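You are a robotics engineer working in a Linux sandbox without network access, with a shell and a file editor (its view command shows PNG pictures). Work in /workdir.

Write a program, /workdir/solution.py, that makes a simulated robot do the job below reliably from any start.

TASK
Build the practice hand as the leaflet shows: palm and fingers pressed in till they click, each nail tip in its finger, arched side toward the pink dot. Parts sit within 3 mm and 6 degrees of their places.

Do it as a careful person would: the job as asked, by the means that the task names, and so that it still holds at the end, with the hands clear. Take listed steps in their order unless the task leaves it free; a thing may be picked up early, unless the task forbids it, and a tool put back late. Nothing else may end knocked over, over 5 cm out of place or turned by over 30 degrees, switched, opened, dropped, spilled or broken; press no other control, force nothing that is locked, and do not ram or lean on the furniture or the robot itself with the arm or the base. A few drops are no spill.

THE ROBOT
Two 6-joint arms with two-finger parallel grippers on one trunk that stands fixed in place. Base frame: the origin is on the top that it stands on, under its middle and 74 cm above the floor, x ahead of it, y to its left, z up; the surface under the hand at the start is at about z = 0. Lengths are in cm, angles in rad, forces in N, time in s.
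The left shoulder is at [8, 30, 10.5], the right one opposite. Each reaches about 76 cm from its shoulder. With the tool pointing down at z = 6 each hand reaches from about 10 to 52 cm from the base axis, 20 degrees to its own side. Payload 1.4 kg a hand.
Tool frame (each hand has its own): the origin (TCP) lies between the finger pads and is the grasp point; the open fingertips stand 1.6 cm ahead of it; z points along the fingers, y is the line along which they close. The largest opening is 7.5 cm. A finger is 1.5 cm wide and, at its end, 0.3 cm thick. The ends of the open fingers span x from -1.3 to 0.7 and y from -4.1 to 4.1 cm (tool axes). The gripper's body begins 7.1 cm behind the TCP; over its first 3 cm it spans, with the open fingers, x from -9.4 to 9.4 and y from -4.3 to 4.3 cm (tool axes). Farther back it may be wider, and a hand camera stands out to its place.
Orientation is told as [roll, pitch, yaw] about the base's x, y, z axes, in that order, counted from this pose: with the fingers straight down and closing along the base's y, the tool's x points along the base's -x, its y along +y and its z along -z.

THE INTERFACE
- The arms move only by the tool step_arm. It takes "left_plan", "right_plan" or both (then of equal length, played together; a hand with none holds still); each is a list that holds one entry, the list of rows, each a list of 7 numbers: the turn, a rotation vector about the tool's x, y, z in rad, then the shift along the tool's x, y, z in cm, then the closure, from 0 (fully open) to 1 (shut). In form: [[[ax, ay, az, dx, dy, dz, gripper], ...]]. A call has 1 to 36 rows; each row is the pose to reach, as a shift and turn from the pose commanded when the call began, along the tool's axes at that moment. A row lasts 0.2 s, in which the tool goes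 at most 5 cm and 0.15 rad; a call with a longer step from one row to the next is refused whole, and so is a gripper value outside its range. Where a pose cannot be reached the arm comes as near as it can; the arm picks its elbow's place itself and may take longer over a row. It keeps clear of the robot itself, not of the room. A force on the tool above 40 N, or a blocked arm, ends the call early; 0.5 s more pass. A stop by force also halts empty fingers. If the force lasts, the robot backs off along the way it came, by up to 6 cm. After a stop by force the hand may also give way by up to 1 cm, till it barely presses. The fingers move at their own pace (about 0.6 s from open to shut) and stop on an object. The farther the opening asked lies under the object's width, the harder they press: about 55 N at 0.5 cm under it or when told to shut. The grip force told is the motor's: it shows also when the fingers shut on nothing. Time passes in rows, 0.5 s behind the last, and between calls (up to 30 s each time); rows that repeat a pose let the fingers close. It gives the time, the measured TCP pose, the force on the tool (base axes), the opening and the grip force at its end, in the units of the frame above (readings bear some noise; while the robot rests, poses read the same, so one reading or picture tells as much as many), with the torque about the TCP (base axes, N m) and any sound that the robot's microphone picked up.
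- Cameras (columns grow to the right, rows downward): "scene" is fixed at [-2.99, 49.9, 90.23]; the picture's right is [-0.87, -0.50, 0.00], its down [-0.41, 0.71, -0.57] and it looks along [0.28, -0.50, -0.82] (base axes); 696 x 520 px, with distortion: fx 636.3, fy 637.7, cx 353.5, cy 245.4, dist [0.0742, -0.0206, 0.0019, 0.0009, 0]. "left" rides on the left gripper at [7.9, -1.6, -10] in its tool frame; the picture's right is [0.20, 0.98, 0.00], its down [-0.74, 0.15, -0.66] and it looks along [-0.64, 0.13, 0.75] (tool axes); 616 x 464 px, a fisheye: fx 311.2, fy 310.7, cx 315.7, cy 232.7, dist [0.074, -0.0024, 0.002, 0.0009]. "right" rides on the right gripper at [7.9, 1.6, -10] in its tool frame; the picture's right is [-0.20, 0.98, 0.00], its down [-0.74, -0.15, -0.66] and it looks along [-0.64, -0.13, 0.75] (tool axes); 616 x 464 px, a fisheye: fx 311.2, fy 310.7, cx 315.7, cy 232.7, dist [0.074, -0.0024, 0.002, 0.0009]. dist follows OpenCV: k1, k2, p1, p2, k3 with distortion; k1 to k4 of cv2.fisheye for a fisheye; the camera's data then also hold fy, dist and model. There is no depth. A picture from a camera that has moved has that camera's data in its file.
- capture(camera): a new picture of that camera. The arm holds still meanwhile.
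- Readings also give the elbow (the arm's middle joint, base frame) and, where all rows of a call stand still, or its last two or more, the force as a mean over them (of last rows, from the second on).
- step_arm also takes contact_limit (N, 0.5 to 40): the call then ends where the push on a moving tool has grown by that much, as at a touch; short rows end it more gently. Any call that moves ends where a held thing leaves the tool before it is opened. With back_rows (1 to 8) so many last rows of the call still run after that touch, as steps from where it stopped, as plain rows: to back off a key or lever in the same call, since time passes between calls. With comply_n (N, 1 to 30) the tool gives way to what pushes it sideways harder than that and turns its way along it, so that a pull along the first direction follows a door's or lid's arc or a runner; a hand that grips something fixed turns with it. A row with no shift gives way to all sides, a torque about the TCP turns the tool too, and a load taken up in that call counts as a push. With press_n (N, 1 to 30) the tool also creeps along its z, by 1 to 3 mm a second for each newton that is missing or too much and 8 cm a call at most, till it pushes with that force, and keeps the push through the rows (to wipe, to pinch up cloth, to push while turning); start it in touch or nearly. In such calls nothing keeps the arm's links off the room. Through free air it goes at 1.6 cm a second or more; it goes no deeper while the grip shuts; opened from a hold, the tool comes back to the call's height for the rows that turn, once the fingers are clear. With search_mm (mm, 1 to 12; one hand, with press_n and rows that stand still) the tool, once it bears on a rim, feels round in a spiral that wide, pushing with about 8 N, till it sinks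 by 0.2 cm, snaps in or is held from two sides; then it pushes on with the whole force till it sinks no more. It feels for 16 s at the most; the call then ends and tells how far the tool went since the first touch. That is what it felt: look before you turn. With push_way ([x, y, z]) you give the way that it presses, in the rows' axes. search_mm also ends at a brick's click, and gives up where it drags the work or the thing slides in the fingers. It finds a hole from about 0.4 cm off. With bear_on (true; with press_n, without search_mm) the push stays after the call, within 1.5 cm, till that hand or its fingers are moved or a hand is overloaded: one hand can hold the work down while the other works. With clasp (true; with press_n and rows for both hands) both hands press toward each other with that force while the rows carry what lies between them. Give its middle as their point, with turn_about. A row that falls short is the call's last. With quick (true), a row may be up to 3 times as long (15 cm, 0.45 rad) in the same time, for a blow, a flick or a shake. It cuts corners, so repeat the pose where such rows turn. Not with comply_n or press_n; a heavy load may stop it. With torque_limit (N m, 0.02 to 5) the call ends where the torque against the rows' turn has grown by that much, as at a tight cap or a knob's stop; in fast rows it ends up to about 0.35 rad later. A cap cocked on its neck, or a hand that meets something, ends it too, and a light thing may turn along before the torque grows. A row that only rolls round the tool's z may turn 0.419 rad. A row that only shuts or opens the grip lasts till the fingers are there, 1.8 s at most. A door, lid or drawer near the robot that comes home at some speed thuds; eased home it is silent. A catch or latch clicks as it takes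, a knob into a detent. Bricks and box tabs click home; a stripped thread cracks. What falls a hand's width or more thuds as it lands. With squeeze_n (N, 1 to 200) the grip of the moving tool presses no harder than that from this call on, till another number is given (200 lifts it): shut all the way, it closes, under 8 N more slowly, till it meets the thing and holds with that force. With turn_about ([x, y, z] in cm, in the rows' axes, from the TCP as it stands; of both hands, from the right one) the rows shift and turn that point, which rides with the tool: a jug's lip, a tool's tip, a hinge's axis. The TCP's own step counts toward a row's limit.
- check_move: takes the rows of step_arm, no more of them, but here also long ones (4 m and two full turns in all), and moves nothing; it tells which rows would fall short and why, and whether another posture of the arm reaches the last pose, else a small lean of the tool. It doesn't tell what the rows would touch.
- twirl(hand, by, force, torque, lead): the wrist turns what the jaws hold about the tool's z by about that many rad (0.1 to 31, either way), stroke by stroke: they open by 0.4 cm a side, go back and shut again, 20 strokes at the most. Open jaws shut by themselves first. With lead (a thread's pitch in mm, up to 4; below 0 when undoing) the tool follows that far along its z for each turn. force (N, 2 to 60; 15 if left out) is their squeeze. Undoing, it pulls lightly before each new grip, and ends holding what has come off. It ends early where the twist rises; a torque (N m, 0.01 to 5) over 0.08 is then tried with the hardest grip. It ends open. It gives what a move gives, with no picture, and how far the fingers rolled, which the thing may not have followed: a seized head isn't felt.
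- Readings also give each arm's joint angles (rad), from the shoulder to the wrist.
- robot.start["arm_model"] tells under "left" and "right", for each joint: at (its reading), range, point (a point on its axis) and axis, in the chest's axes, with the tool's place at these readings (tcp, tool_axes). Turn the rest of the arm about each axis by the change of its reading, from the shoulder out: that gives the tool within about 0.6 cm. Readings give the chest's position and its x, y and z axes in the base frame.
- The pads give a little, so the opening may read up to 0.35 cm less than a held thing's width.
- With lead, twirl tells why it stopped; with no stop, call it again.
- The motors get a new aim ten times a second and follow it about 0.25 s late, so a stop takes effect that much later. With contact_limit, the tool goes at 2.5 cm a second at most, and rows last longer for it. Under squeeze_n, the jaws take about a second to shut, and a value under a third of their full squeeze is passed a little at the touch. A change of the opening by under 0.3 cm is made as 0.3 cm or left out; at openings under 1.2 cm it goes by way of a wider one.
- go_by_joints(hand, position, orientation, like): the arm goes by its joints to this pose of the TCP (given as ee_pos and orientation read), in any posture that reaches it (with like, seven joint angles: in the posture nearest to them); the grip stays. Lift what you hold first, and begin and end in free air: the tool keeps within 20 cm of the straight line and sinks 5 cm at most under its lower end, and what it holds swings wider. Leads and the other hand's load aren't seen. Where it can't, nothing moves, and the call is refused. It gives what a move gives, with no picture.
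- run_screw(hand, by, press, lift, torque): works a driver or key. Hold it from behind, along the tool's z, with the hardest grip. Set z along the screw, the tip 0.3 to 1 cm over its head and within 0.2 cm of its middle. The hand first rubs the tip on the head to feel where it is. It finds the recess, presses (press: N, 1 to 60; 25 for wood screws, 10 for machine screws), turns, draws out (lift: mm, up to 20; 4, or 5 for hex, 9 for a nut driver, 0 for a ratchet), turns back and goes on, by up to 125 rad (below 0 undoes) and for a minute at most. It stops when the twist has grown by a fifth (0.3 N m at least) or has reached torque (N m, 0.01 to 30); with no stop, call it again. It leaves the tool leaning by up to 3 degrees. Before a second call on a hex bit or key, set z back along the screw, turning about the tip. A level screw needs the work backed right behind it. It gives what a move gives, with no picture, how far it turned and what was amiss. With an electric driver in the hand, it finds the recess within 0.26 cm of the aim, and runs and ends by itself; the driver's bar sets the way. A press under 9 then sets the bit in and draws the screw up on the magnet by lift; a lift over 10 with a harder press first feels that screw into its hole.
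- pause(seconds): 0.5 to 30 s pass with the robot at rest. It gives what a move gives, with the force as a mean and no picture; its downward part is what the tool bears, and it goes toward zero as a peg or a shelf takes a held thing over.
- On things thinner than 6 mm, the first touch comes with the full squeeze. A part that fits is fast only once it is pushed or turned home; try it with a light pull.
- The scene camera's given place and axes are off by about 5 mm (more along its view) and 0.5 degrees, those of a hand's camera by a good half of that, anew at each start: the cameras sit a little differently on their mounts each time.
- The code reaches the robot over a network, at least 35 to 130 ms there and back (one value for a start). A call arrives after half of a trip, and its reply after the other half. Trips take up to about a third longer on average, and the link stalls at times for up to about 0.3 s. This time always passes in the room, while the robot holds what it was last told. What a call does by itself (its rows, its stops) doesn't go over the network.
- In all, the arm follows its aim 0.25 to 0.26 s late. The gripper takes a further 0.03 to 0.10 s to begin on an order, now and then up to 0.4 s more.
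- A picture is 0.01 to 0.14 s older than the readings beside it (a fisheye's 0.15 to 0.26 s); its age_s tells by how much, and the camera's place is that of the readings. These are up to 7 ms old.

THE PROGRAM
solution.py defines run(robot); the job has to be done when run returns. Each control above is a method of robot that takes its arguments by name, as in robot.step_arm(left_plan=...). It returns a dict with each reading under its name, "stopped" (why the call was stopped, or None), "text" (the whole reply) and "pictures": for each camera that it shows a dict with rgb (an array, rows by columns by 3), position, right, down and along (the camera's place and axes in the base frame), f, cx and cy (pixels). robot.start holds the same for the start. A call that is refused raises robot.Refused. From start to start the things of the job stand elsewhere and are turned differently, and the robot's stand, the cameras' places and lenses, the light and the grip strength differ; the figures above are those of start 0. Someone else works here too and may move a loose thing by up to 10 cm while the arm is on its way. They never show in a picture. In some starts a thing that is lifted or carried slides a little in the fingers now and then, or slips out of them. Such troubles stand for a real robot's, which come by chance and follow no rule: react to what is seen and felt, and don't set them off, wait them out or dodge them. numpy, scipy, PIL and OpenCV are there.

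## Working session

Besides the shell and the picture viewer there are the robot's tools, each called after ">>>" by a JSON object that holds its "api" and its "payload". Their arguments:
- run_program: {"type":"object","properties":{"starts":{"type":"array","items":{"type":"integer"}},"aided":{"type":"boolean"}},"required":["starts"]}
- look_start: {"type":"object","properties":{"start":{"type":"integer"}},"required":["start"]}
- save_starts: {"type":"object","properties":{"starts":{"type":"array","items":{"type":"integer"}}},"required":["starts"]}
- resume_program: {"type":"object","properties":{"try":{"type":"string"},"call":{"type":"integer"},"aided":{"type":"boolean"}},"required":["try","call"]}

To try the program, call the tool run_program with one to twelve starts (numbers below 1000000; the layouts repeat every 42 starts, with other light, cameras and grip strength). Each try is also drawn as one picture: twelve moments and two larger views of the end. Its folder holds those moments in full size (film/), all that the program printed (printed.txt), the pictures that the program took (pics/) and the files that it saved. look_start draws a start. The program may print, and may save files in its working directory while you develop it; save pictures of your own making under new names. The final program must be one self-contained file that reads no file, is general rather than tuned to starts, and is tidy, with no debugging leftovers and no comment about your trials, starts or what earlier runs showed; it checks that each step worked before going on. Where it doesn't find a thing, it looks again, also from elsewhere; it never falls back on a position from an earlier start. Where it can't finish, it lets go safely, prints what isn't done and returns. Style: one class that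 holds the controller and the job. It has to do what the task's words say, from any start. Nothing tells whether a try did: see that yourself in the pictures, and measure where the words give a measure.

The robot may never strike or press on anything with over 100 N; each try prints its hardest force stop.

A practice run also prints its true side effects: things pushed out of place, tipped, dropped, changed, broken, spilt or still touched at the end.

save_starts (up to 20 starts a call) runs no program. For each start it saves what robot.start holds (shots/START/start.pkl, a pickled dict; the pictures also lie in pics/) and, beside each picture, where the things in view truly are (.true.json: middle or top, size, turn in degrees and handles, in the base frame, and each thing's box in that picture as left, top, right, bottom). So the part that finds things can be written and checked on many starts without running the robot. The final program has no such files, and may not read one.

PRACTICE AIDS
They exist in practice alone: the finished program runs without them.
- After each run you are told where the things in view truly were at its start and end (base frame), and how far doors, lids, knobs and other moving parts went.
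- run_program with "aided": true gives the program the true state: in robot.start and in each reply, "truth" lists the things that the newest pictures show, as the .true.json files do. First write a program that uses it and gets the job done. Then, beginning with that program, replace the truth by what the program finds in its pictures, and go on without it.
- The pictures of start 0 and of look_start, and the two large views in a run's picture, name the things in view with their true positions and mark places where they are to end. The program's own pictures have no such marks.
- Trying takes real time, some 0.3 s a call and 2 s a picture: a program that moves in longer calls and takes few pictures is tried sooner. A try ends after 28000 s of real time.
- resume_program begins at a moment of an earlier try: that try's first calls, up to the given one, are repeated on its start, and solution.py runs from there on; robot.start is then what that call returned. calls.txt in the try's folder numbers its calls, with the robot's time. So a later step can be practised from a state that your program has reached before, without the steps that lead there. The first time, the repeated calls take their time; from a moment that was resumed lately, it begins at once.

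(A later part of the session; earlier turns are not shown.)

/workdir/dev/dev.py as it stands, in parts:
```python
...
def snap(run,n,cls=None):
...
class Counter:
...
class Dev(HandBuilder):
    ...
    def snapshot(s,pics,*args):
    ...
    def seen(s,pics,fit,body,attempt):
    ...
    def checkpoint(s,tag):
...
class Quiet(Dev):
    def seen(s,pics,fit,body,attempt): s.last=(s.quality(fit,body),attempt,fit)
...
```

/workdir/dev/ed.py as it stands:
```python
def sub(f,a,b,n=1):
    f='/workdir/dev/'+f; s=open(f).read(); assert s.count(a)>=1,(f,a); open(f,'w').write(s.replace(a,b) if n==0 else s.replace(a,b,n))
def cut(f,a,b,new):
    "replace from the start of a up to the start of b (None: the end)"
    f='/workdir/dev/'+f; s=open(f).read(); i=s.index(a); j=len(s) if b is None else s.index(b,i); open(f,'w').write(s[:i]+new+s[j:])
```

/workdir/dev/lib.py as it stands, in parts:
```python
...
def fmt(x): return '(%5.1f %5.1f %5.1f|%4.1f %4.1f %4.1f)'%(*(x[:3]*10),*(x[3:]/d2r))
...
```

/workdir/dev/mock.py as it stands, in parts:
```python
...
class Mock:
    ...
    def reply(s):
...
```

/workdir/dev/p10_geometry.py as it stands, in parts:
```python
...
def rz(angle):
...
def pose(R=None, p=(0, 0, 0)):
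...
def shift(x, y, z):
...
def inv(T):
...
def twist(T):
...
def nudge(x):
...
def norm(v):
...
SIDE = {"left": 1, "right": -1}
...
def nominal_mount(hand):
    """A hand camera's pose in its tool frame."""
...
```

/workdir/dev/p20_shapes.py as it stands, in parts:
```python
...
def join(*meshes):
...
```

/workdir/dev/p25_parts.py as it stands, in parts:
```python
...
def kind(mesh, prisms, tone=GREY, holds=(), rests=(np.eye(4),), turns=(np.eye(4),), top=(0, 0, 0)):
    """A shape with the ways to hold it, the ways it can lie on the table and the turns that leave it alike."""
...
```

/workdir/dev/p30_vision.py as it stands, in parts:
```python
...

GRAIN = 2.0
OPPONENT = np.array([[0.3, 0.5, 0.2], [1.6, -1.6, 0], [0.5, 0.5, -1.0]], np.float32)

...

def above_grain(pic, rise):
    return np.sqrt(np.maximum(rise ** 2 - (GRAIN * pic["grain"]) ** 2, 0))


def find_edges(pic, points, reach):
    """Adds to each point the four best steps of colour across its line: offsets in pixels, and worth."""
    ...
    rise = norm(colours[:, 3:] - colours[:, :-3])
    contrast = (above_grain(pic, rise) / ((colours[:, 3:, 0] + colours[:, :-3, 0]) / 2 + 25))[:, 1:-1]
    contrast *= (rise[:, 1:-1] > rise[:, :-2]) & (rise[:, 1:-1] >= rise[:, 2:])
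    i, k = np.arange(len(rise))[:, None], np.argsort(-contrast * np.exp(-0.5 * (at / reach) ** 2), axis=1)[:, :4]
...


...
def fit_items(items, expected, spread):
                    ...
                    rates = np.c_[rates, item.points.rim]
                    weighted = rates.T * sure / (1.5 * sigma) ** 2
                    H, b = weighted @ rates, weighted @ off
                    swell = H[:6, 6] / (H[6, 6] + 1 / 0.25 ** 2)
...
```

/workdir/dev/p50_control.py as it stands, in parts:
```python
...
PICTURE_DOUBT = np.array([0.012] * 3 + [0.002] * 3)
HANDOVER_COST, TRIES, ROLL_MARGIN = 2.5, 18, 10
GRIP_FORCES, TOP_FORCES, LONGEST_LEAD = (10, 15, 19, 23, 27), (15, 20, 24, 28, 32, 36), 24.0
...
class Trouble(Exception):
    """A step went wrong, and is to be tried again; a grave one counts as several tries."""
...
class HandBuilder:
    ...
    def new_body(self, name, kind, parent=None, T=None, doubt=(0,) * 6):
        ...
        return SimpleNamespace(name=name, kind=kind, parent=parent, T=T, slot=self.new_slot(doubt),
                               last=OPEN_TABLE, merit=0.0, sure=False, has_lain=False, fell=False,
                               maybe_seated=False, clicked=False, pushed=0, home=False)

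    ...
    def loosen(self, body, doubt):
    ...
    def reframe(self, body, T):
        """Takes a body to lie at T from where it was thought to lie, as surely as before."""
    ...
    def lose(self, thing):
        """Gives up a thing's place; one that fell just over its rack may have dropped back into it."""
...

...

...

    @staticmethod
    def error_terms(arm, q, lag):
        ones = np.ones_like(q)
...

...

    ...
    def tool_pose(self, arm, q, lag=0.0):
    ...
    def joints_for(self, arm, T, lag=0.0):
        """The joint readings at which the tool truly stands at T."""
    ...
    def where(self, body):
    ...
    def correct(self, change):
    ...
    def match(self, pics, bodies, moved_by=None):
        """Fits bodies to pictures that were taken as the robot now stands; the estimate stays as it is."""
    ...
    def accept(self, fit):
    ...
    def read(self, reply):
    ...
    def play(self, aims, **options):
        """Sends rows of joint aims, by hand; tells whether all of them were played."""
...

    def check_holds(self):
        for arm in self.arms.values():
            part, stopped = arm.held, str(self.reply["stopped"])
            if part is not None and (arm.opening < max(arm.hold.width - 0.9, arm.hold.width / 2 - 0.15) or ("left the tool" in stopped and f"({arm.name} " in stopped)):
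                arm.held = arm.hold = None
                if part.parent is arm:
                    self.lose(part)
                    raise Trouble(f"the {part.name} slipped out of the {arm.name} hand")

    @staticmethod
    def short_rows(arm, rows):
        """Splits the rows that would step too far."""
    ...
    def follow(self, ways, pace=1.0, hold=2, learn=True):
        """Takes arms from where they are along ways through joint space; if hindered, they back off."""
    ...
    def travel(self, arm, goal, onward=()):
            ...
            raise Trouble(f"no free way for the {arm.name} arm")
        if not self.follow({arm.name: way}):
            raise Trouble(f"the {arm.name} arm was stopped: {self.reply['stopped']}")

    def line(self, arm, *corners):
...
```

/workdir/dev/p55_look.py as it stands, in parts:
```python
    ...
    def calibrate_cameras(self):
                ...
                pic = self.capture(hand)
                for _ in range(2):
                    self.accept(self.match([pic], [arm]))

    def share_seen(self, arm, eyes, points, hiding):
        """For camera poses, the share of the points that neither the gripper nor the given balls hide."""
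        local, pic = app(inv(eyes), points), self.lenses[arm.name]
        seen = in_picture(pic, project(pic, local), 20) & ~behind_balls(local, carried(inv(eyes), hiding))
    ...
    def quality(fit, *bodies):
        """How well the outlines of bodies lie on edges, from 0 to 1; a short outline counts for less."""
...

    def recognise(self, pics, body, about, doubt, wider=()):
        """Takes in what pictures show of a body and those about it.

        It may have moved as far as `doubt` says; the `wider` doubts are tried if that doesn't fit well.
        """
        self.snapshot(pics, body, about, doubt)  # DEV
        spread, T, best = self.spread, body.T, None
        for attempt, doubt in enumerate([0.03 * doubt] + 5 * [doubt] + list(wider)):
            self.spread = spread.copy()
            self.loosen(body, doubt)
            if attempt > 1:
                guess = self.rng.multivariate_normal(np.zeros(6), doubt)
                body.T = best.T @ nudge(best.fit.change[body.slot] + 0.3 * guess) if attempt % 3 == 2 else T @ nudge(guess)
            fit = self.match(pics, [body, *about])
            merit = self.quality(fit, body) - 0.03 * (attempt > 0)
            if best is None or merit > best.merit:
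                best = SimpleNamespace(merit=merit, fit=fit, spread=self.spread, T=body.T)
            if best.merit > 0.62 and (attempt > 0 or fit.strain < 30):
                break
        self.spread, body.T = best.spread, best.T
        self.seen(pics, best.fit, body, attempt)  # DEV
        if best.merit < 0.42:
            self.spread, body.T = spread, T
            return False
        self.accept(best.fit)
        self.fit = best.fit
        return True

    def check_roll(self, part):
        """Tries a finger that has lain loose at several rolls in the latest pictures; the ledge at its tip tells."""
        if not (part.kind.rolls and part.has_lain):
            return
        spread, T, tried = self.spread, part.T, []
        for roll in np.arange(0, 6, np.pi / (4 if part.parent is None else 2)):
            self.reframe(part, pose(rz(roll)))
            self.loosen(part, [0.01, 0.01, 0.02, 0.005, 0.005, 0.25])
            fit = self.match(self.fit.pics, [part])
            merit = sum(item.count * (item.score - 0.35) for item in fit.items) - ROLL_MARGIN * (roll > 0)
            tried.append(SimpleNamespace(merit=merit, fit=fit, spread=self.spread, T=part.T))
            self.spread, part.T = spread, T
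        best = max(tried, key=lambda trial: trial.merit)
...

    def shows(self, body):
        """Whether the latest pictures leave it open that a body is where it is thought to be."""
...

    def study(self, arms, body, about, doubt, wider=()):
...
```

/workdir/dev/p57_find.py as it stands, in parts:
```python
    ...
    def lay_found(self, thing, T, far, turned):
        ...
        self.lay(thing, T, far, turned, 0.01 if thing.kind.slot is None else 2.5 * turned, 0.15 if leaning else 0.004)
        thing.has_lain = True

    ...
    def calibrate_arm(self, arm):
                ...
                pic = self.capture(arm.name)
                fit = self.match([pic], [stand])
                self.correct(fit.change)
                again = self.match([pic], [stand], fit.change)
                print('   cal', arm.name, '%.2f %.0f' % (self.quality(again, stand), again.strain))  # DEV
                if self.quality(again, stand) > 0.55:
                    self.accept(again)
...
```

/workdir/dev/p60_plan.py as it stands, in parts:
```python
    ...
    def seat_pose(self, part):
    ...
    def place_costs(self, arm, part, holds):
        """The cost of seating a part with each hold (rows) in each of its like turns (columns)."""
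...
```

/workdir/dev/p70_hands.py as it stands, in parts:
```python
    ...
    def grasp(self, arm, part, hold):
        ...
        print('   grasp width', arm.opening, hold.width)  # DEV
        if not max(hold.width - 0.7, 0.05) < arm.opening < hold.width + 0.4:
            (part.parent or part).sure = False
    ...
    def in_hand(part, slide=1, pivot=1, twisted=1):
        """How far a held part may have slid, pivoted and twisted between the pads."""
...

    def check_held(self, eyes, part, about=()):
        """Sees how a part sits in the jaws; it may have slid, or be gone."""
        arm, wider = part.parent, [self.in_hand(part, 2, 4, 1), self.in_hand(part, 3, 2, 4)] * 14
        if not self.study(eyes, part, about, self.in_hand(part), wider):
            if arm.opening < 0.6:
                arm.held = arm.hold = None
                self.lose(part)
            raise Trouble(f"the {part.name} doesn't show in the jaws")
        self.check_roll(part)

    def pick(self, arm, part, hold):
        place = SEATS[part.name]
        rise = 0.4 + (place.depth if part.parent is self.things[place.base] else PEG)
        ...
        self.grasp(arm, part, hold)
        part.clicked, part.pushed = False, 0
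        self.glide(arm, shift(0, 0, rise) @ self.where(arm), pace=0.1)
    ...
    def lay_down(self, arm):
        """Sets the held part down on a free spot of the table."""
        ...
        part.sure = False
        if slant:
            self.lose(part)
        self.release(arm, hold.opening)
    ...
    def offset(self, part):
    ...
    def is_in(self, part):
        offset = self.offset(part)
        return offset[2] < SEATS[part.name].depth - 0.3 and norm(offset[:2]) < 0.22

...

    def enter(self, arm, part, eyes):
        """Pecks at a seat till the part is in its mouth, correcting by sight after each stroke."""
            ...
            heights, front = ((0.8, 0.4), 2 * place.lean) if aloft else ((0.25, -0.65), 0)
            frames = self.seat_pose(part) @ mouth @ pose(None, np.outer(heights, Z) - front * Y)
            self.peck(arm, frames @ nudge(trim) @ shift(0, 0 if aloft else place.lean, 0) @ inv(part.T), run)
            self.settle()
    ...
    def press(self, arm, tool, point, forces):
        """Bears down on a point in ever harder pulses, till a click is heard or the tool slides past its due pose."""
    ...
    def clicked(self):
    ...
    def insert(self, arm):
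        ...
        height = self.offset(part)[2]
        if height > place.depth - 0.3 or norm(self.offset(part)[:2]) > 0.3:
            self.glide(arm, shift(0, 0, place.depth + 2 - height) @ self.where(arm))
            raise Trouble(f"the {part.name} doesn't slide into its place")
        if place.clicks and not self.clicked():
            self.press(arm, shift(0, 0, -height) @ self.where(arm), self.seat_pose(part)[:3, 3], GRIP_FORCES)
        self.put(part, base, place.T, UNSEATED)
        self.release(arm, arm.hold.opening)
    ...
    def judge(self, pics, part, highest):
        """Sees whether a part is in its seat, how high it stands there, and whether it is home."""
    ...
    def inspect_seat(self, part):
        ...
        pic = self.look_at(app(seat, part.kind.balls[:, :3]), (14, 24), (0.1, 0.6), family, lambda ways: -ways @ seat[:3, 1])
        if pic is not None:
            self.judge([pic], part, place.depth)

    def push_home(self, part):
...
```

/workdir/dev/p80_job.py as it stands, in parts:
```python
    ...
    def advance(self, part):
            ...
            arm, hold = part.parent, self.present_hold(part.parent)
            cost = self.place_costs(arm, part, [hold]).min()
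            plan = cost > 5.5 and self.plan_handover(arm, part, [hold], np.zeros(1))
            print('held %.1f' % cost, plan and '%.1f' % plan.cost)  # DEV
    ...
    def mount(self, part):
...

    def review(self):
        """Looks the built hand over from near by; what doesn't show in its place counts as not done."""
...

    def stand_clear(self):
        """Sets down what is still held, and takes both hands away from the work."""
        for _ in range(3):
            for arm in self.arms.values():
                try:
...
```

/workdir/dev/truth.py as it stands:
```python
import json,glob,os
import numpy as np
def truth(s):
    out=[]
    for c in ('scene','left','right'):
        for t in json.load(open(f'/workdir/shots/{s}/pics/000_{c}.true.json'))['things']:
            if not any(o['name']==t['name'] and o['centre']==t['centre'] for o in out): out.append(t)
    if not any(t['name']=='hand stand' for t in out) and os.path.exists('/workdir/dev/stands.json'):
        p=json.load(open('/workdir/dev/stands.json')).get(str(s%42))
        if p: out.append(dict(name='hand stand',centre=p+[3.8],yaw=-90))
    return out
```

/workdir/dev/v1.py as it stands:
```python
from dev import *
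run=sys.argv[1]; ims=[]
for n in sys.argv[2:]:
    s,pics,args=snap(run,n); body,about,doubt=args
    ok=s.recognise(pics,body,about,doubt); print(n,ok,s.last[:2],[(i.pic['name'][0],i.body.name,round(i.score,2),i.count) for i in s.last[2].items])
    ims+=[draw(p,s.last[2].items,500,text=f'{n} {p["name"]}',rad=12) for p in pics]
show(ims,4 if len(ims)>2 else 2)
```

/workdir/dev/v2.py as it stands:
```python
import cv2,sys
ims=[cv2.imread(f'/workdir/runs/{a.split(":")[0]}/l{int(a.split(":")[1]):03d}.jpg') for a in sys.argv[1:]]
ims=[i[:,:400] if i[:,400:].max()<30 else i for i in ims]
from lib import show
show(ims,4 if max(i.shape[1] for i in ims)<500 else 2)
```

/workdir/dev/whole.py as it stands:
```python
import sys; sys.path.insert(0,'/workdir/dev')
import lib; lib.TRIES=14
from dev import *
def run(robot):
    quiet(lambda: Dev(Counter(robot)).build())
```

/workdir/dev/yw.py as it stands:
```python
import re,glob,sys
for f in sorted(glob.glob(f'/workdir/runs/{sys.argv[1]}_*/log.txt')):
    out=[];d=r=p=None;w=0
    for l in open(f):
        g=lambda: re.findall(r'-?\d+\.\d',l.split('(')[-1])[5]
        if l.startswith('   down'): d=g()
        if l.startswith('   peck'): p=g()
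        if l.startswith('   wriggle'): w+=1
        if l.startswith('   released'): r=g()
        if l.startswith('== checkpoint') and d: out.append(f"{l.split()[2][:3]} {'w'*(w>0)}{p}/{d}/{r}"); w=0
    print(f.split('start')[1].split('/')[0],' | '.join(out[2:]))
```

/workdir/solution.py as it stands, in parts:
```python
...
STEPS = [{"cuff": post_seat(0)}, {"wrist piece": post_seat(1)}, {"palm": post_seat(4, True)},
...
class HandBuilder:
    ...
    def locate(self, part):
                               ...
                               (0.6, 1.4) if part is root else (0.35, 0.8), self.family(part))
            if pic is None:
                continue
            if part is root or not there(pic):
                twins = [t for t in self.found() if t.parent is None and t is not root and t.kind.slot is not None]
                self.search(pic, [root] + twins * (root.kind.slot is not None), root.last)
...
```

```bash
cd /workdir/dev; cat > e.py <<'EOF'
from ed import *
sub('p30_vision.py','GRAIN = 2.0\n','')
sub('p30_vision.py','''    contrast = (above_grain(pic, rise) / ((colours[:, 3:, 0] + colours[:, :-3, 0]) / 2 + 25))[:, 1:-1]
''','''    beyond_noise = np.sqrt(np.maximum(rise ** 2 - (2 * pic["grain"]) ** 2, 0))
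    contrast = (beyond_noise / ((colours[:, 3:, 0] + colours[:, :-3, 0]) / 2 + 25))[:, 1:-1]
''')
cut('p30_vision.py','def above_grain','def find_edges','')
sub('p30_vision.py','''                    weighted = rates.T * sure / (1.5 * sigma) ** 2
''','''                    weighted = rates.T * sure * (reach > 2 or sure.mean() > 0.35) / (1.5 * sigma) ** 2
''')
cut('p55_look.py','    def recognise(self','    def shows(self','''    def recognise(self, pics, body, about, doubt, wider=()):
        """Takes in what pictures show of a body and those about it.

        It may have moved as far as `doubt` says; the `wider` doubts are tried if that doesn't fit well.
        """
        self.snapshot(pics, body, about, doubt)  # DEV
        spread, T, best = self.spread, body.T, None
        for attempt, doubt in enumerate([0.03 * doubt] + 5 * [doubt] + list(wider)):
            self.spread, body.T, unsettled = spread.copy(), T, attempt in (3, 4)
            self.loosen(body, doubt)
            for pic in pics if unsettled else ():
                offsets = self.arms[pic["name"]].slot.start + np.arange(6)
                self.spread[offsets, offsets] += (0.005 * (attempt - 2)) ** 2
            if attempt > 1 and not unsettled:
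                guess = self.rng.multivariate_normal(np.zeros(6), doubt)
                body.T = best.T @ nudge(best.fit.change[body.slot] + 0.3 * guess) if attempt % 3 == 2 else T @ nudge(guess)
            fit = self.match(pics, [body, *about])
            merit = (self.quality(fit, body) + self.worst_picture(fit)) / 2 - 0.02 * ((attempt > 0) + unsettled)
            if best is None or merit > best.merit:
                best = SimpleNamespace(merit=merit, fit=fit, spread=self.spread, T=body.T)
            if best.merit > 0.62 and (attempt > 0 or fit.strain < 30):
                break
        self.spread, body.T = best.spread, best.T
        self.seen(pics, best.fit, body, attempt)  # DEV
        if self.quality(best.fit, body) < 0.44:
            self.spread, body.T = spread, T
            return False
        self.accept(best.fit)
        self.fit = best.fit
        return True

    @staticmethod
    def worst_picture(fit):
        groups = [[item for item in fit.items if item.pic is pic] for pic in fit.pics]
        return min((sum(item.score * item.count for item in items) + 12) / (sum(item.count for item in items) + 20)
                   for items in groups)

    def check_roll(self, part):
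        """Tries a finger that has lain loose at several rolls in the latest pictures; the ledge at its tip tells."""
        if not part.may_have_rolled:
            return
        spread, T, tried = self.spread, part.T, []
        for roll in np.arange(0, 6, np.pi / (4 if part.parent is None else 2)):
            self.reframe(part, pose(rz(roll)))
            self.loosen(part, [0.01, 0.01, 0.02, 0.005, 0.005, 0.25])
            fit = self.match(self.fit.pics, [part])
            merit = sum(item.count * (item.score - 0.35) for item in fit.items) - ROLL_MARGIN * (roll > 0)
            tried.append(SimpleNamespace(roll=roll, merit=merit, fit=fit, spread=self.spread, T=part.T))
            self.spread, part.T = spread, T
        best = max(tried, key=lambda trial: trial.merit)
        print('   roll', [round(t.merit + ROLL_MARGIN - tried[0].merit) for t in tried[1:]])  # DEV
        if best is not tried[0]:
            self.spread, part.T = best.spread, best.T
            self.accept(best.fit)
            raise Trouble(f"the {part.name} is turned another way")
        rival = max(trial.merit for trial in tried if np.cos(trial.roll) < 0.1)
        part.may_have_rolled = part.parent is None or best.merit - rival < 3 * ROLL_MARGIN

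''')
sub('p50_control.py','has_lain=False','may_have_rolled=False')
sub('p57_find.py','thing.has_lain = True','thing.may_have_rolled = thing.kind.rolls')
# --- holds
cut('p50_control.py','    def check_holds','    @staticmethod\n    def short_rows','''    def check_holds(self):
        stopped = str(self.reply["stopped"])
        for arm in self.arms.values():
            part = arm.held
            if part is not None and (arm.opening < EMPTY or ("left the tool" in stopped and f"({arm.name} " in stopped)):
                arm.held = arm.hold = None
                if part.parent is arm:
                    self.lose(part)
                    raise Trouble(f"the {part.name} slipped out of the {arm.name} hand")

''')
sub('p50_control.py','HANDOVER_COST, TRIES','EMPTY = 0.07  # jaws that shut further hold nothing\nHANDOVER_COST, TRIES')
sub('p70_hands.py','max(hold.width - 0.7, 0.05) <','max(hold.width - 0.7, EMPTY) <')
cut('p70_hands.py','    def check_held','    def pick(self','''    def check_held(self, eyes, part, about=()):
        """Sees how a part sits in the jaws, where it may have slid; a nail held flat shows only to the other hand."""
        if part.parent.hold.width < 0.5 and len(eyes) == 1:
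            return
        wider = [self.in_hand(part, 2, 4, 1), self.in_hand(part, 3, 2, 4)] * 14
        if not self.study(eyes, part, about, self.in_hand(part), wider):
            part.unseen += 1
            raise Trouble(f"the {part.name} doesn't show in the jaws")
        part.unseen = 0
        self.check_roll(part)

''')
sub('p50_control.py','pushed=0,','pushed=0, unseen=0,')
sub('p70_hands.py','part.clicked, part.pushed = False, 0','part.clicked, part.pushed, part.unseen = False, 0, 0')
sub('p70_hands.py','''        if slant:
            self.lose(part)''','''        if slant or part.unseen:
            self.lose(part)''')
sub('p80_job.py','''            cost = self.place_costs(arm, part, [hold]).min()
''','''            if part.unseen >= 3:
                return self.lay_down(arm)
            cost = self.place_costs(arm, part, [hold]).min()
''')
# --- seating
sub('p70_hands.py','norm(offset[:2]) < 0.22','norm(offset[:2]) < 0.33')
sub('p70_hands.py','''            frames = self.seat_pose(part) @ mouth @ pose(None, np.outer(heights, Z) - front * Y)
''','''            around = 0.05 * np.sqrt(max(attempt - 3, 0)) * (rz(2.4 * attempt) @ X)
            frames = self.seat_pose(part) @ mouth @ pose(None, np.outer(heights, Z) - front * Y + around)
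''')
sub('p70_hands.py','''        if height > place.depth - 0.3 or norm(self.offset(part)[:2]) > 0.3:
''','''        if not self.is_in(part):
''')
sub('p70_hands.py','''        if place.clicks and not self.clicked():
            self.press(arm, shift(0, 0, -height) @ self.where(arm), self.seat_pose(part)[:3, 3], GRIP_FORCES)
''','''        for _ in range(2):
            if abs(self.offset(part)[5]) > 0.017 and not self.clicked():
                self.square_up(arm, part)
        if place.clicks and not self.clicked():
            self.press(arm, shift(0, 0, -height) @ self.where(arm), self.seat_pose(part)[:3, 3], GRIP_FORCES)
''')
sub('p70_hands.py','''    def enter(self''','''    def square_up(self, arm, part):
        """Turns a part that stands in its seat to the middle of its play."""
        turned = pose(rz(-self.offset(part)[5] * np.linspace(0.25, 1, 4)))
        self.follow({arm.name: self.joints_for(arm, self.where(part) @ turned @ inv(part.T))}, 0.12, learn=False)
        print('   square', fmt(self.offset(part)))  # DEV

    def enter(self''')
sub('p50_control.py','''        if not self.follow({arm.name: way}):
            raise''','''        if not self.follow({arm.name: way}):
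            self.shunned.append((arm, self.tool_pose(arm, goal)))
            raise''')
sub('p57_find.py','''                fit = self.match([pic], [stand])
                self.correct(fit.change)''','''                self.snapshot([pic], stand, [], 'cal'); self.shots += 1  # DEV
                fit = self.match([pic], [stand])
                self.correct(fit.change)''')
sub('p57_find.py','self.quality(again, stand) > 0.55','self.quality(again, stand) > 0.6')
EOF
python e.py; python v1.py 033_start46 50 15 16; cat > rl.py <<'EOF'
from dev import *
import re
for run in sorted(glob.glob('/workdir/runs/033_*'))[int(sys.argv[1])::2]:
    L=open(run+'/log.txt').read().splitlines(); print(run[-7:])
    for a,b in zip(L,L[1:]):
        if b.startswith('   roll'):
            n=a.split()[1]; s,pics,args=snap(run.split('/')[-1],n); p=args[0]; p.may_have_rolled=True
            if s.recognise(pics,*args):
                print(n,b[8:],end=' ')
                try: s.check_roll(p)
                except Trouble: pass
            if run.endswith('46') and int(n)>135: break
EOF
(python rl.py 0 > /tmp/a0 & python rl.py 1 >/tmp/a1; wait); cat /tmp/a0 /tmp/a1 | sed 's/   roll/->/; s/, /,/g' | tr '\n' ';'
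```

```text
50 True (np.float64(0.7259958330958476), 1) [('r', 'stand', np.float64(0.77), 246), ('r', 'cuff', np.float64(0.78), 246), ('l', 'stand', np.float64(0.57), 202), ('l', 'cuff', np.float64(0.62), 82)]
15 True (np.float64(0.7171229682977444), 0) [('l', 'stand', np.float64(0.56), 229), ('l', 'cuff', np.float64(0.75), 225), ('r', 'stand', np.float64(0.82), 162), ('r', 'cuff', np.float64(0.67), 93)]
16 True (np.float64(0.7214325823532457), 0) [('l', 'stand', np.float64(0.55), 234), ('l', 'cuff', np.float64(0.74), 228), ('r', 'stand', np.float64(0.8), 159), ('r', 'cuff', np.float64(0.73), 91)]
start11;95 [-4,-22,-28,-17,-19,-21,-19] -> [-4,-25,-27,-16,-19,-23,-21];96 [-11,-28,-23,-20,-23,-30,-21] -> [-14,-36,-25,-21,-25,-34,-24];97 [-29,-28,-37] -> [-41,-27,-40];98 [-31,-35,-45] -> [-43,-35,-47];99 [-37,-34,-45] -> [-50,-34,-52];100 [-24,-20,-25] -> [-33,-20,-35];101 [-2,1,-2] -> [-3,0,-3];102 [-6,3,-12] -> [-11,-6,-18];103 [-20,-25,-18] -> [-25,-52,-30];104 [-38,-51,-37] -> [-38,-72,-54];start36;89 [-11,-22,-22,-22,-24,-21,-3] -> [-14,-24,-23,-23,-25,-31,-8];90 [-21,-30,-24,-21,-30,-26,-5] -> [-23,-31,-21,-19,-30,-28,-4];91 [-37,-25,-23] -> [-40,-24,-37];92 [-44,-31,-31] -> [-45,-29,-43];93 [-50,-52,-51] -> [-62,-64,-66];94 [-4,-18,-27] -> [-23,-18,-24];95 [-12,-26,-38] -> [-34,-38,-39];start46;127 [-9,-15,-39,-33,-32,-31,-3] -> [-10,-16,-37,-32,-32,-30,-3];128 [-15,-29,-35,-32,-35,-34,1] -> [-10,-37,-34,-32,-33,-39,2];129 [-39,-50,-44] -> [-64,-52,-53];130 [-40,-58,-42] -> [-50,-56,-49];131 [-42,-35,-45] -> [-67,-53,-70];132 [-33,-4,-29] -> [-59,-26,-56];133 [-6,25,-11] -> [-33,-2,-25];134 [-34,-21,-35] -> [-18,-1,-35];135 [-26,-18,-40] -> [-18,16,-31];136 [4,-5,-15] -> [-7,-5,-1];start49;82 [-7,-18,-19,-15,-20,-20,-6] -> [-7,-19,-20,-15,-20,-23,-7];83 [-2,-20,-24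,-16,-27,-19,-25] -> [-3,-20,-26,-16,-28,-20,-22];84 [-28,-15,-25] -> [-36,-15,-26];85 [-24,-15,-21] -> [-24,-16,-20];86 [-48,-47,-44] -> [-53,-50,-42];87 [-30,-29,-40] -> [-35,-35,-40];88 [-20,-26,-30] -> [-25,-29,-29];start14;88 [-8,-11,-11,-15,-15,-3,-4] -> [-7,-12,-11,-15,-16,-3,-4];89 [-7,-19,-23,-12,-20,-17,-20] -> [-7,-23,-25,-12,-20,-18,-24];90 [-25,-16,-22] -> [-28,-14,-22];91 [-30,-21,-25] -> [-33,-20,-26];92 [-39,-38,-31] -> [-38,-46,-39];93 [-31,-22,-19] -> [-33,-29,-38];94 [-26,-21,-18] -> [-28,-30,-32];start43;97 [-3,-18,-20,-13,-16,-21,-21] -> [-3,-20,-20,-13,-16,-20,-20];98 [-7,-31,-31,-27,-29,-31,-25] -> [-7,-34,-30,-27,-29,-33,-28];99 [-50,-35,-47] -> [-45,-35,-47];100 [-50,-38,-50] -> [-53,-40,-52];101 [-65,-59,-61] -> [-69,-62,-70];102 [-36,-30,-27] -> [-35,-27,-38];103 [-32,-33,-30] -> [-31,-33,-33];104 [-31,-27,-29] -> [-30,-20,-35];105 [-35,-30,-26] -> [-33,-31,-30];106 [-7,3,-7] -> [-8,2,-9];107 [-31,-23,-25] -> [-31,-25,-28];108 [-40,-30,-27] -> [-32,-31,-34];109 [-34,-27,-20] -> [-34,-34,-38];start47;104 [-7,-17,-29,-30,-22,-20,-19] -> [-6,-8,-29,-29,-22,-20,-17];105 [-3,-39,-42,-34,-38,-45,0] -> [1,-45,-40,-36,-38,-44,2];115 [3,-1,10,10,2,2,-10] -> [6,3,19,19,10,10,-8];116 [-3,-4,-5,-7,-12,-15,-1] -> [-3,-7,-7,-13,-17,-20,-1];118 [-19,-24,-24,-23,-26,-21,-13] -> [-20,-24,-22,-24,-27,-22,-12];119 [-16,-27,-34,-39,-36,-31,-27] -> [-14,-34,-28,-37,-30,-32,-26];120 [-19,-27,-30] -> [-20,-29,-32];121 [-10,-35,-27] -> [-12,-29,-31];122 [-23,-45,-34] -> [-27,-42,-41];123 [-55,-59,-50] -> [-58,-59,-60];124 [-17,-14,-20] -> [-16,-12,-21];125 [-25,-26,-37] -> [-27,-30,-40];126 [-18,-20,-19] -> [-21,-36,-22];127 [-14,-13,-22] -> [-17,-24,-35];start55;91 [-16,-18,-13,-12,-16,-15,0] -> [-18,-19,-13,-12,-16,-17,0];92 [-21,-16,-21,-11,-22,-16,-4] -> [-21,-16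,-18,-10,-21,-18,-4];93 [-20,-21,-18] -> [-22,-20,-25];94 [-19,-19,-20] -> [-20,-20,-21];95 [-30,-12,-25] -> [-34,-16,-30];96 [-25,-9,-27] -> [-33,-11,-29];97 [-7,6,-8] -> [-13,1,-10];98 [-21,-15,-28] -> [-27,-31,-27];99 [-26,-23,-34] -> [-29,-28,-36];100 [-26,-30,-38] -> [-32,-30,-37];
```

View /workdir/out/a.png

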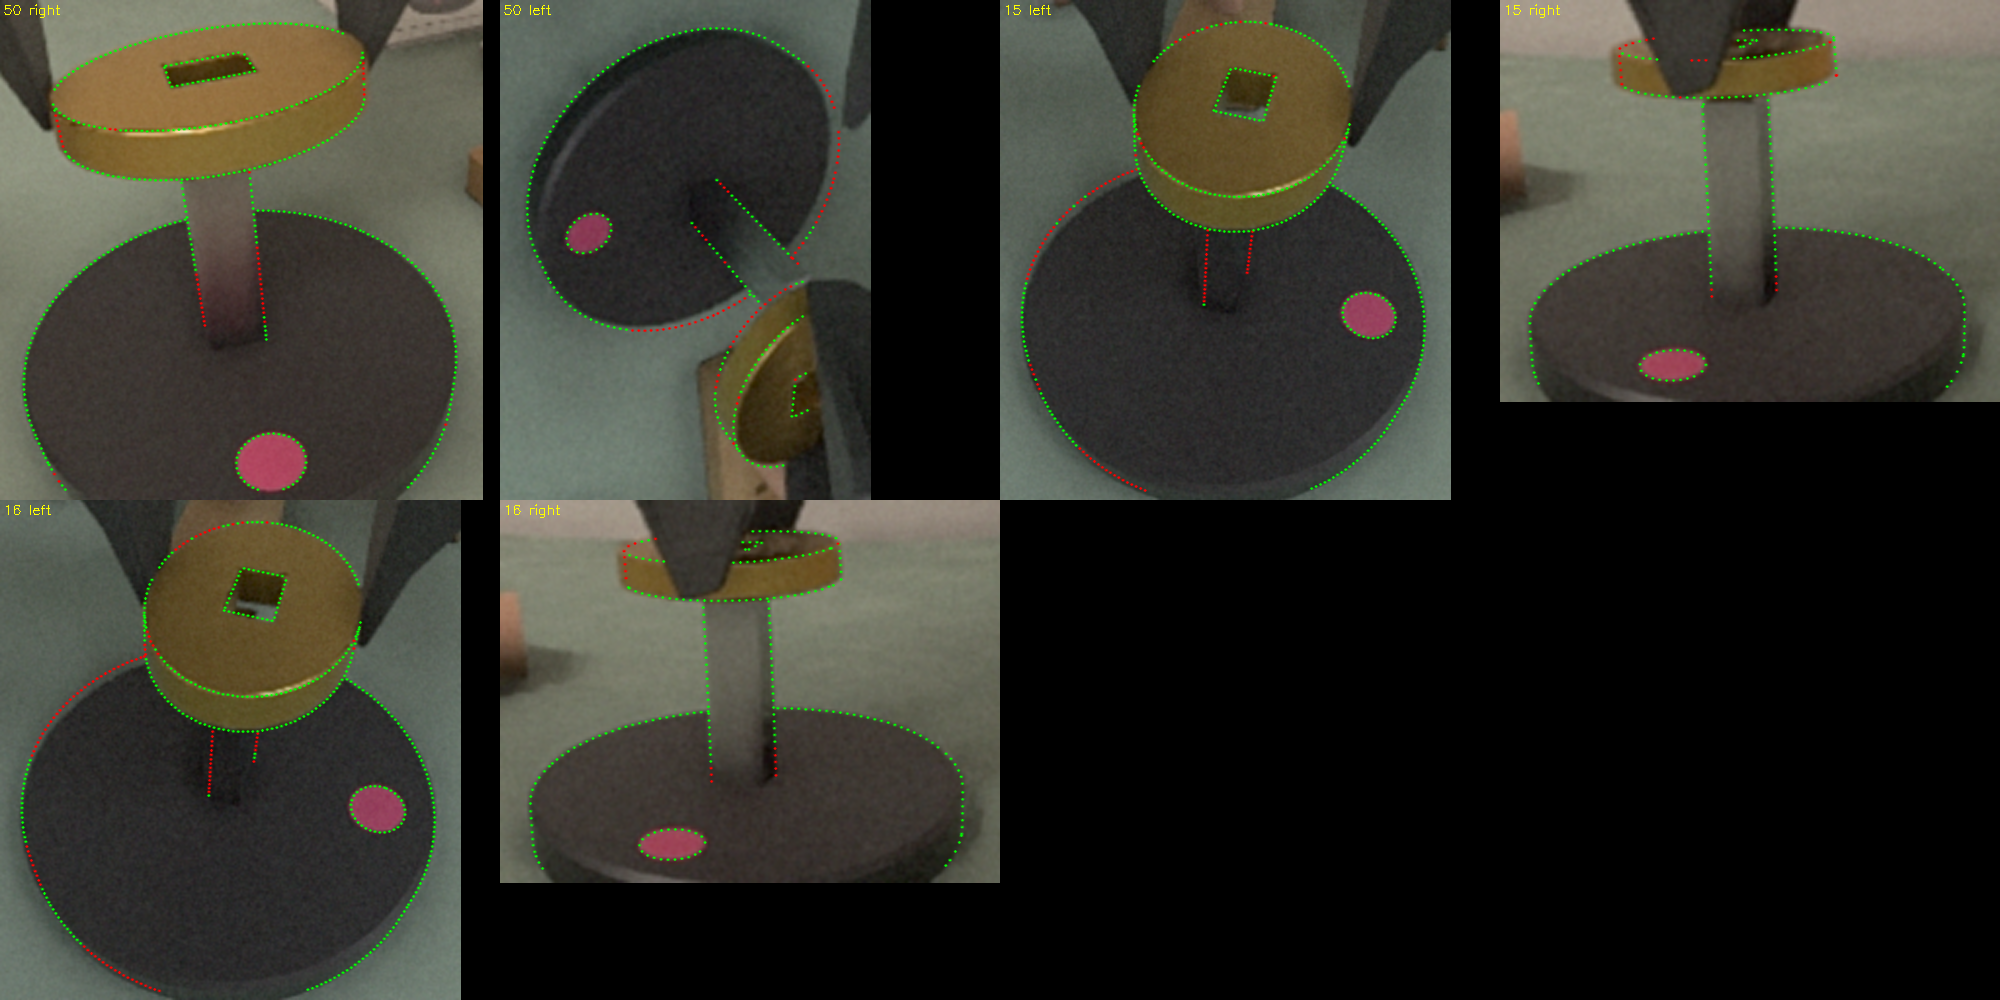

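```bash
cd /workdir/dev; cat > v4.py <<'EOF'
from dev import *
for n in (14,15,50):
    s,pics,args=snap('033_start46',n); body,about,doubt=args; sp=s.spread.copy(); a=s.arms['left']
    if n==14:
        for h in SIDE: print(h,fmt(twist(inv(nominal_mount(h))@s.cameras[h].T)),s.arms[h].error[[0,4]]*1000)
    for k in (0,0.003,0.006,0.012,0.025):
        s.spread=sp.copy(); i=a.slot.start+np.arange(6); s.spread[i,i]+=k*k; s.loosen(body,doubt)
        f=s.match(pics,[body,*about]); print(n,k,'%.0f'%f.strain,[(i.pic['name'][0],i.body.name,round(float(i.score),2)) for i in f.items],f.change[i]*1000)
EOF
python v4.py; grep -h "look" ../runs/033_start4[379]/log.txt | grep -oE "[lr]:[a-z ]{4}[0-9]+/[0-9]+" | awk -F'[:/]' '{s=substr($2,5); n[NR]=s; if ($3>60) print s}' | sort -n | awk '{a[NR]=$1} END{print a[int(NR*.02)],a[int(NR*.1)],a[int(NR*.25)],a[int(NR*.5)]}'
```

```text
left (  0.8  -1.0  -2.1|-0.1  0.2  0.1) [[   5.949  -34.74   -27.254   47.208   -4.082   33.252]
 [-562.342 -586.303 -693.772    7.089   13.693    3.346]]
right ( -0.4  -0.7   3.8| 0.1  0.3  0.1) [[  18.065    2.393  -11.822   -9.745    9.628  -47.057]
 [-684.919 -310.374 -165.318   -4.665  -11.17    10.161]]
14 0 29 [('l', 'stand', 0.58), ('l', 'cuff', 0.75), ('r', 'stand', 0.81), ('r', 'cuff', 0.66)] [-4.614  4.496  3.885 -6.785 -1.498  0.252]
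14 0.003 29 [('l', 'stand', 0.58), ('l', 'cuff', 0.75), ('r', 'stand', 0.81), ('r', 'cuff', 0.65)] [-7.856  3.079  8.08  -7.1    0.65   2.679]
14 0.006 60 [('l', 'stand', 0.7), ('l', 'cuff', 0.77), ('r', 'stand', 0.8), ('r', 'cuff', 0.67)] [-18.508  -6.49   22.113 -17.366  11.25    8.058]
14 0.012 57 [('l', 'stand', 0.75), ('l', 'cuff', 0.78), ('r', 'stand', 0.8), ('r', 'cuff', 0.66)] [-22.375 -30.537  50.168 -38.172  19.78    5.865]
14 0.025 41 [('l', 'stand', 0.78), ('l', 'cuff', 0.78), ('r', 'stand', 0.8), ('r', 'cuff', 0.7)] [-32.706 -65.186  94.426 -74.26   38.954 -19.808]
15 0 19 [('l', 'stand', 0.57), ('l', 'cuff', 0.74), ('r', 'stand', 0.82), ('r', 'cuff', 0.69)] [ -1.744   3.468  15.3   -19.129  -0.484   2.369]
15 0.003 15 [('l', 'stand', 0.58), ('l', 'cuff', 0.74), ('r', 'stand', 0.82), ('r', 'cuff', 0.68)] [ -2.343   0.815  12.368 -11.429   0.468   4.403]
15 0.006 19 [('l', 'stand', 0.61), ('l', 'cuff', 0.74), ('r', 'stand', 0.82), ('r', 'cuff', 0.68)] [ -5.519  -4.356  17.701 -14.713   4.091   8.177]
15 0.012 60 [('l', 'stand', 0.75), ('l', 'cuff', 0.76), ('r', 'stand', 0.82), ('r', 'cuff', 0.67)] [-23.966 -33.728  56.563 -48.105  29.195   4.431]
15 0.025 35 [('l', 'stand', 0.77), ('l', 'cuff', 0.77), ('r', 'stand', 0.82), ('r', 'cuff', 0.67)] [-28.483 -62.139  87.956 -72.266  39.353 -13.198]
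50 0 63 [('r', 'stand', 0.77), ('r', 'cuff', 0.78), ('l', 'stand', 0.57), ('l', 'cuff', 0.62)] [  1.29    0.517 -26.54   11.263  -2.367   4.594]
50 0.003 69 [('r', 'stand', 0.76), ('r', 'cuff', 0.79), ('l', 'stand', 0.67), ('l', 'cuff', 0.65)] [ 10.282   0.315 -11.009  -8.338   2.099  14.266]
50 0.006 74 [('r', 'stand', 0.76), ('r', 'cuff', 0.81), ('l', 'stand', 0.76), ('l', 'cuff', 0.79)] [ 22.405   1.563   5.418 -22.085   0.286  32.415]
50 0.012 37 [('r', 'stand', 0.76), ('r', 'cuff', 0.81), ('l', 'stand', 0.77), ('l', 'cuff', 0.81)] [ 33.536  -2.7    19.502 -29.186  -6.721  46.413]
50 0.025 13 [('r', 'stand', 0.76), ('r', 'cuff', 0.81), ('l', 'stand', 0.77), ('l', 'cuff', 0.81)] [ 39.531  -3.435  25.477 -31.453 -13.417  54.338]
61 69 73 77
```

```bash
cd /workdir/dev; cat > e.py <<'EOF'
from ed import *
cut('p55_look.py','        spread, T, best = self.spread, body.T, None\n        for attempt, doubt','        self.spread, body.T = best.spread, best.T\n        self.seen','''        spread, T, best = self.spread, body.T, None
        for attempt, doubt in enumerate([0.03 * doubt] + 6 * [doubt] + list(wider)):
            self.spread, body.T, astray = spread.copy(), T, {3: 0.008, 4: 0.025}.get(attempt, 0)
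            self.loosen(body, doubt)
            for pic in pics:
                offsets = self.arms[pic["name"]].slot.start + np.arange(6)
                self.spread[offsets, offsets] += astray ** 2
            if attempt > 1 and not astray:
                guess = self.rng.multivariate_normal(np.zeros(6), doubt)
                body.T = best.T @ nudge(best.fit.change[body.slot] + 0.3 * guess) if attempt % 3 == 2 else T @ nudge(guess)
            fit = self.match(pics, [body, *about])
            flaws = sum(max(0.7 - item.score, 0) * min(item.count / 150, 1) for item in fit.items)
            merit = self.quality(fit, body) - 0.5 * flaws - 0.025 * (attempt > 0) - 0.25 * np.sqrt(astray)
            if best is None or merit > best.merit:
                best = SimpleNamespace(merit=merit, fit=fit, spread=self.spread, T=body.T)
            if best.merit > (0.65 if attempt < 6 else 0.55) and (attempt > 0 or fit.strain < 30):
                break
''')
cut('p55_look.py','    @staticmethod\n    def worst_picture','    def check_roll','')
EOF
python e.py; python v1.py 033_start46 50 14 15 16; cat > rs.py <<'EOF'
from dev import *
import collections
C=collections.Counter(); t0=time.time()
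for run in sorted(glob.glob('/workdir/runs/033_*'))[int(sys.argv[1])::2]:
    if run.endswith('46'): continue
    for f in sorted(glob.glob(run+'/s*.pkl'))[1::3]:
        s,pics,args=snap(run.split('/')[-1],f[-7:-4])
        if args[2] is None: continue
        v=[s.spread[a.slot,a.slot].diagonal()[:6].sum() for a in s.arms.values()]
        ok=s.recognise(pics,*args); C[s.last[1],ok]+=1
        w=[s.spread[a.slot,a.slot].diagonal()[:6].sum() for a in s.arms.values()]
        if not ok or max(np.array(w)-v)>2e-5: print(run[-2:],f[-7:-4],args[0].name,ok,'%.2f'%s.last[0],'astray' if ok else '',[(i.body.name[:4],int(i.score*100),i.count) for i in s.last[2].items if i.score<0.6])
print(C,time.time()-t0)
EOF
(python rs.py 0 > /tmp/a0 & python rs.py 1 >/tmp/a1; wait); cat /tmp/a0 /tmp/a1
```

```text
50 True (np.float64(0.7882568180916353), 3) [('r', 'stand', np.float64(0.77), 247), ('r', 'cuff', np.float64(0.8), 250), ('l', 'stand', np.float64(0.77), 203), ('l', 'cuff', np.float64(0.8), 78)]
14 True (np.float64(0.7178150465936601), 3) [('l', 'stand', np.float64(0.74), 238), ('l', 'cuff', np.float64(0.77), 224), ('r', 'stand', np.float64(0.8), 172), ('r', 'cuff', np.float64(0.65), 103)]
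15 True (np.float64(0.7276581368326385), 4) [('l', 'stand', np.float64(0.77), 227), ('l', 'cuff', np.float64(0.77), 226), ('r', 'stand', np.float64(0.82), 162), ('r', 'cuff', np.float64(0.67), 98)]
16 True (np.float64(0.7471176433722788), 4) [('l', 'stand', np.float64(0.75), 230), ('l', 'cuff', np.float64(0.79), 226), ('r', 'stand', np.float64(0.8), 161), ('r', 'cuff', np.float64(0.7), 100)]
11 150 blue nail False 0.31  [('blue', 40, 18)]
11 156 blue nail True 0.67 astray []
Counter({(0, True): 103, (6, True): 27, (2, True): 1, (6, False): 1}) 69.25335240364075
14 132 yellow nail True 0.67 astray [('yell', 58, 41)]
43 162 palm False 0.00  []
Counter({(0, True): 134, (6, True): 32, (1, True): 6, (6, False): 1}) 89.52593302726746
```

```bash
cd /workdir/dev; cat > rel.py <<'EOF'
import re,glob,sys,collections,numpy as np
D=collections.defaultdict(list)
for f in sorted(glob.glob(f'/workdir/runs/{sys.argv[1]}_*/log.txt')):
    cur=[];n=collections.Counter()
    for l in open(f):
        if l.startswith('   released'): cur.append([float(x) for x in re.findall(r'-?\d+\.\d',l)[:6]])
        for k in ('peck','press','push','wriggle','down'): n[k]+=l.startswith('   '+k)
        if l.startswith('== checkpoint'):
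            if cur: D[l.split()[2].rstrip(':')].append((cur,dict(n)))
            cur=[];n=collections.Counter()
for k,v in D.items():
    a=np.array([c[0][0] for c in v]); print('%-7s'%k,'z',' '.join('%.1f'%x for x in a[:,2]),'| max',abs(a).max(0)[[0,1,3,4,5]],'| pecks',' '.join('%d%s%s'%(n['peck'],'w'*(n['wriggle']>0),'P'*n['push']) for _,n in v))
EOF
python rel.py 033
```

```text
cuff    z -0.3 -0.1 -0.3 -0.2 0.0 -0.2 -0.2 -0.3 | max [0.4 0.4 2.7 1.7 2.7] | pecks 2 2 2 2 33w 2 2 2
wrist   z -0.2 -0.3 0.1 -0.1 -0.1 -0.1 -0.4 -0.3 | max [0.2 0.5 1.3 0.8 2.6] | pecks 2 2 2 2 12 2 3 2
palm    z 0.3 0.4 0.6 0.3 0.3 1.4 0.8 0.9 | max [0.5 0.5 0.6 0.4 2.7] | pecks 3 2 4 2 3 2P 3w 1
index   z 0.2 0.1 0.1 0.3 -0.3 -0.0 0.1 0.3 | max [0.2 0.3 0.3 0.6 3.6] | pecks 2 2 2 2 2w 2 2 2
middle  z 0.3 0.5 0.0 0.4 -0.3 0.1 0.2 0.3 | max [1.  0.3 0.7 0.7 6.7] | pecks 2 2 2 2 2w 2 2 2
ring    z 0.2 0.4 0.4 0.1 0.7 -0.0 0.1 0.4 | max [0.4 0.3 1.  0.6 5.2] | pecks 2 2 2 2 2 2 3w 2
thumb   z -0.1 0.1 0.1 0.1 -0.0 -0.2 0.1 0.0 | max [0.4 0.4 1.  0.3 4.2] | pecks 3w 3 2 2 2w 2 2 2
short   z 0.5 0.1 0.1 0.3 -0.3 0.5 0.2 0.3 | max [0.2 0.3 0.5 0.3 3.5] | pecks 2 2 2 2 22w 2 3 2
red     z -0.5 0.1 0.0 -0.0 -0.7 -0.5 -0.3 -0.3 | max [0.3 0.2 2.6 1.7 2.5] | pecks 2 2 2 2 2 2 2 2
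purple  z -0.1 0.0 -0.4 0.4 -0.3 -0.0 -0.2 -0.2 | max [0.8 1.2 2.2 0.4 1.6] | pecks 2 2 2 2 12w 2 2 2
yellow  z 0.0 -0.3 -0.4 -0.1 -0.0 -0.1 -0.2 -0.1 | max [0.4 0.4 1.  0.6 1.2] | pecks 2 2 2 2 2 2 2 2
teal    z -0.2 -0.2 -0.1 -0.3 -0.4 -0.3 -0.0 -0.1 | max [0.4 0.3 4.  0.9 2.3] | pecks 2 2 2 2 2 2 2 2
blue    z -0.0 -0.1 0.3 -0.0 -0.1 -0.2 0.2 -0.0 | max [0.3 0.3 1.3 0.5 2.2] | pecks 2 2 2 2 2 2 2 2w
```

```bash
cd /workdir/dev; cat > e.py <<'EOF'
from ed import *
cut('p80_job.py','    def review(self)','    def stand_clear','')
cut('p80_job.py','''            for _ in range(3):
                for name in self.left''','''

def run(''','''            for name in SEATS:
                self.mount(self.things[name])
                self.checkpoint(name)  # DEV
            for name in STEPS[-1]:  # a last look at each nail, which also shows that its finger still stands
                self.things[name].home = self.things[name].sure = False
                self.mount(self.things[name])
        except Trouble as trouble:
            print(trouble)
        self.stand_clear()
        missing = [name for name in SEATS if not self.things[name].home]
        print("Not done: " + ", ".join(missing) if missing else "The hand is built.")
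''')
sub('p70_hands.py','''        if pic is not None:
            self.judge([pic], part, place.depth)
''','''        if pic is None:
            raise Trouble(f"no view of the {part.name}'s place")
        self.judge([pic], part, place.depth)
''')
EOF
python e.py; timeout 300 python blind.py 27; cp whole.py ../solution.py
```

```text
27 cu:l0.9,noeye wr:l0.9 pa:H,l0.4 in:l0.4 mi:r1.6 ri:r1.6 th:H,l0.6 sh:H,r1.1 re:l1.6 pu:r1.2 ye:r1.2 te:r1.1 bl:r1.1 1122/29
```

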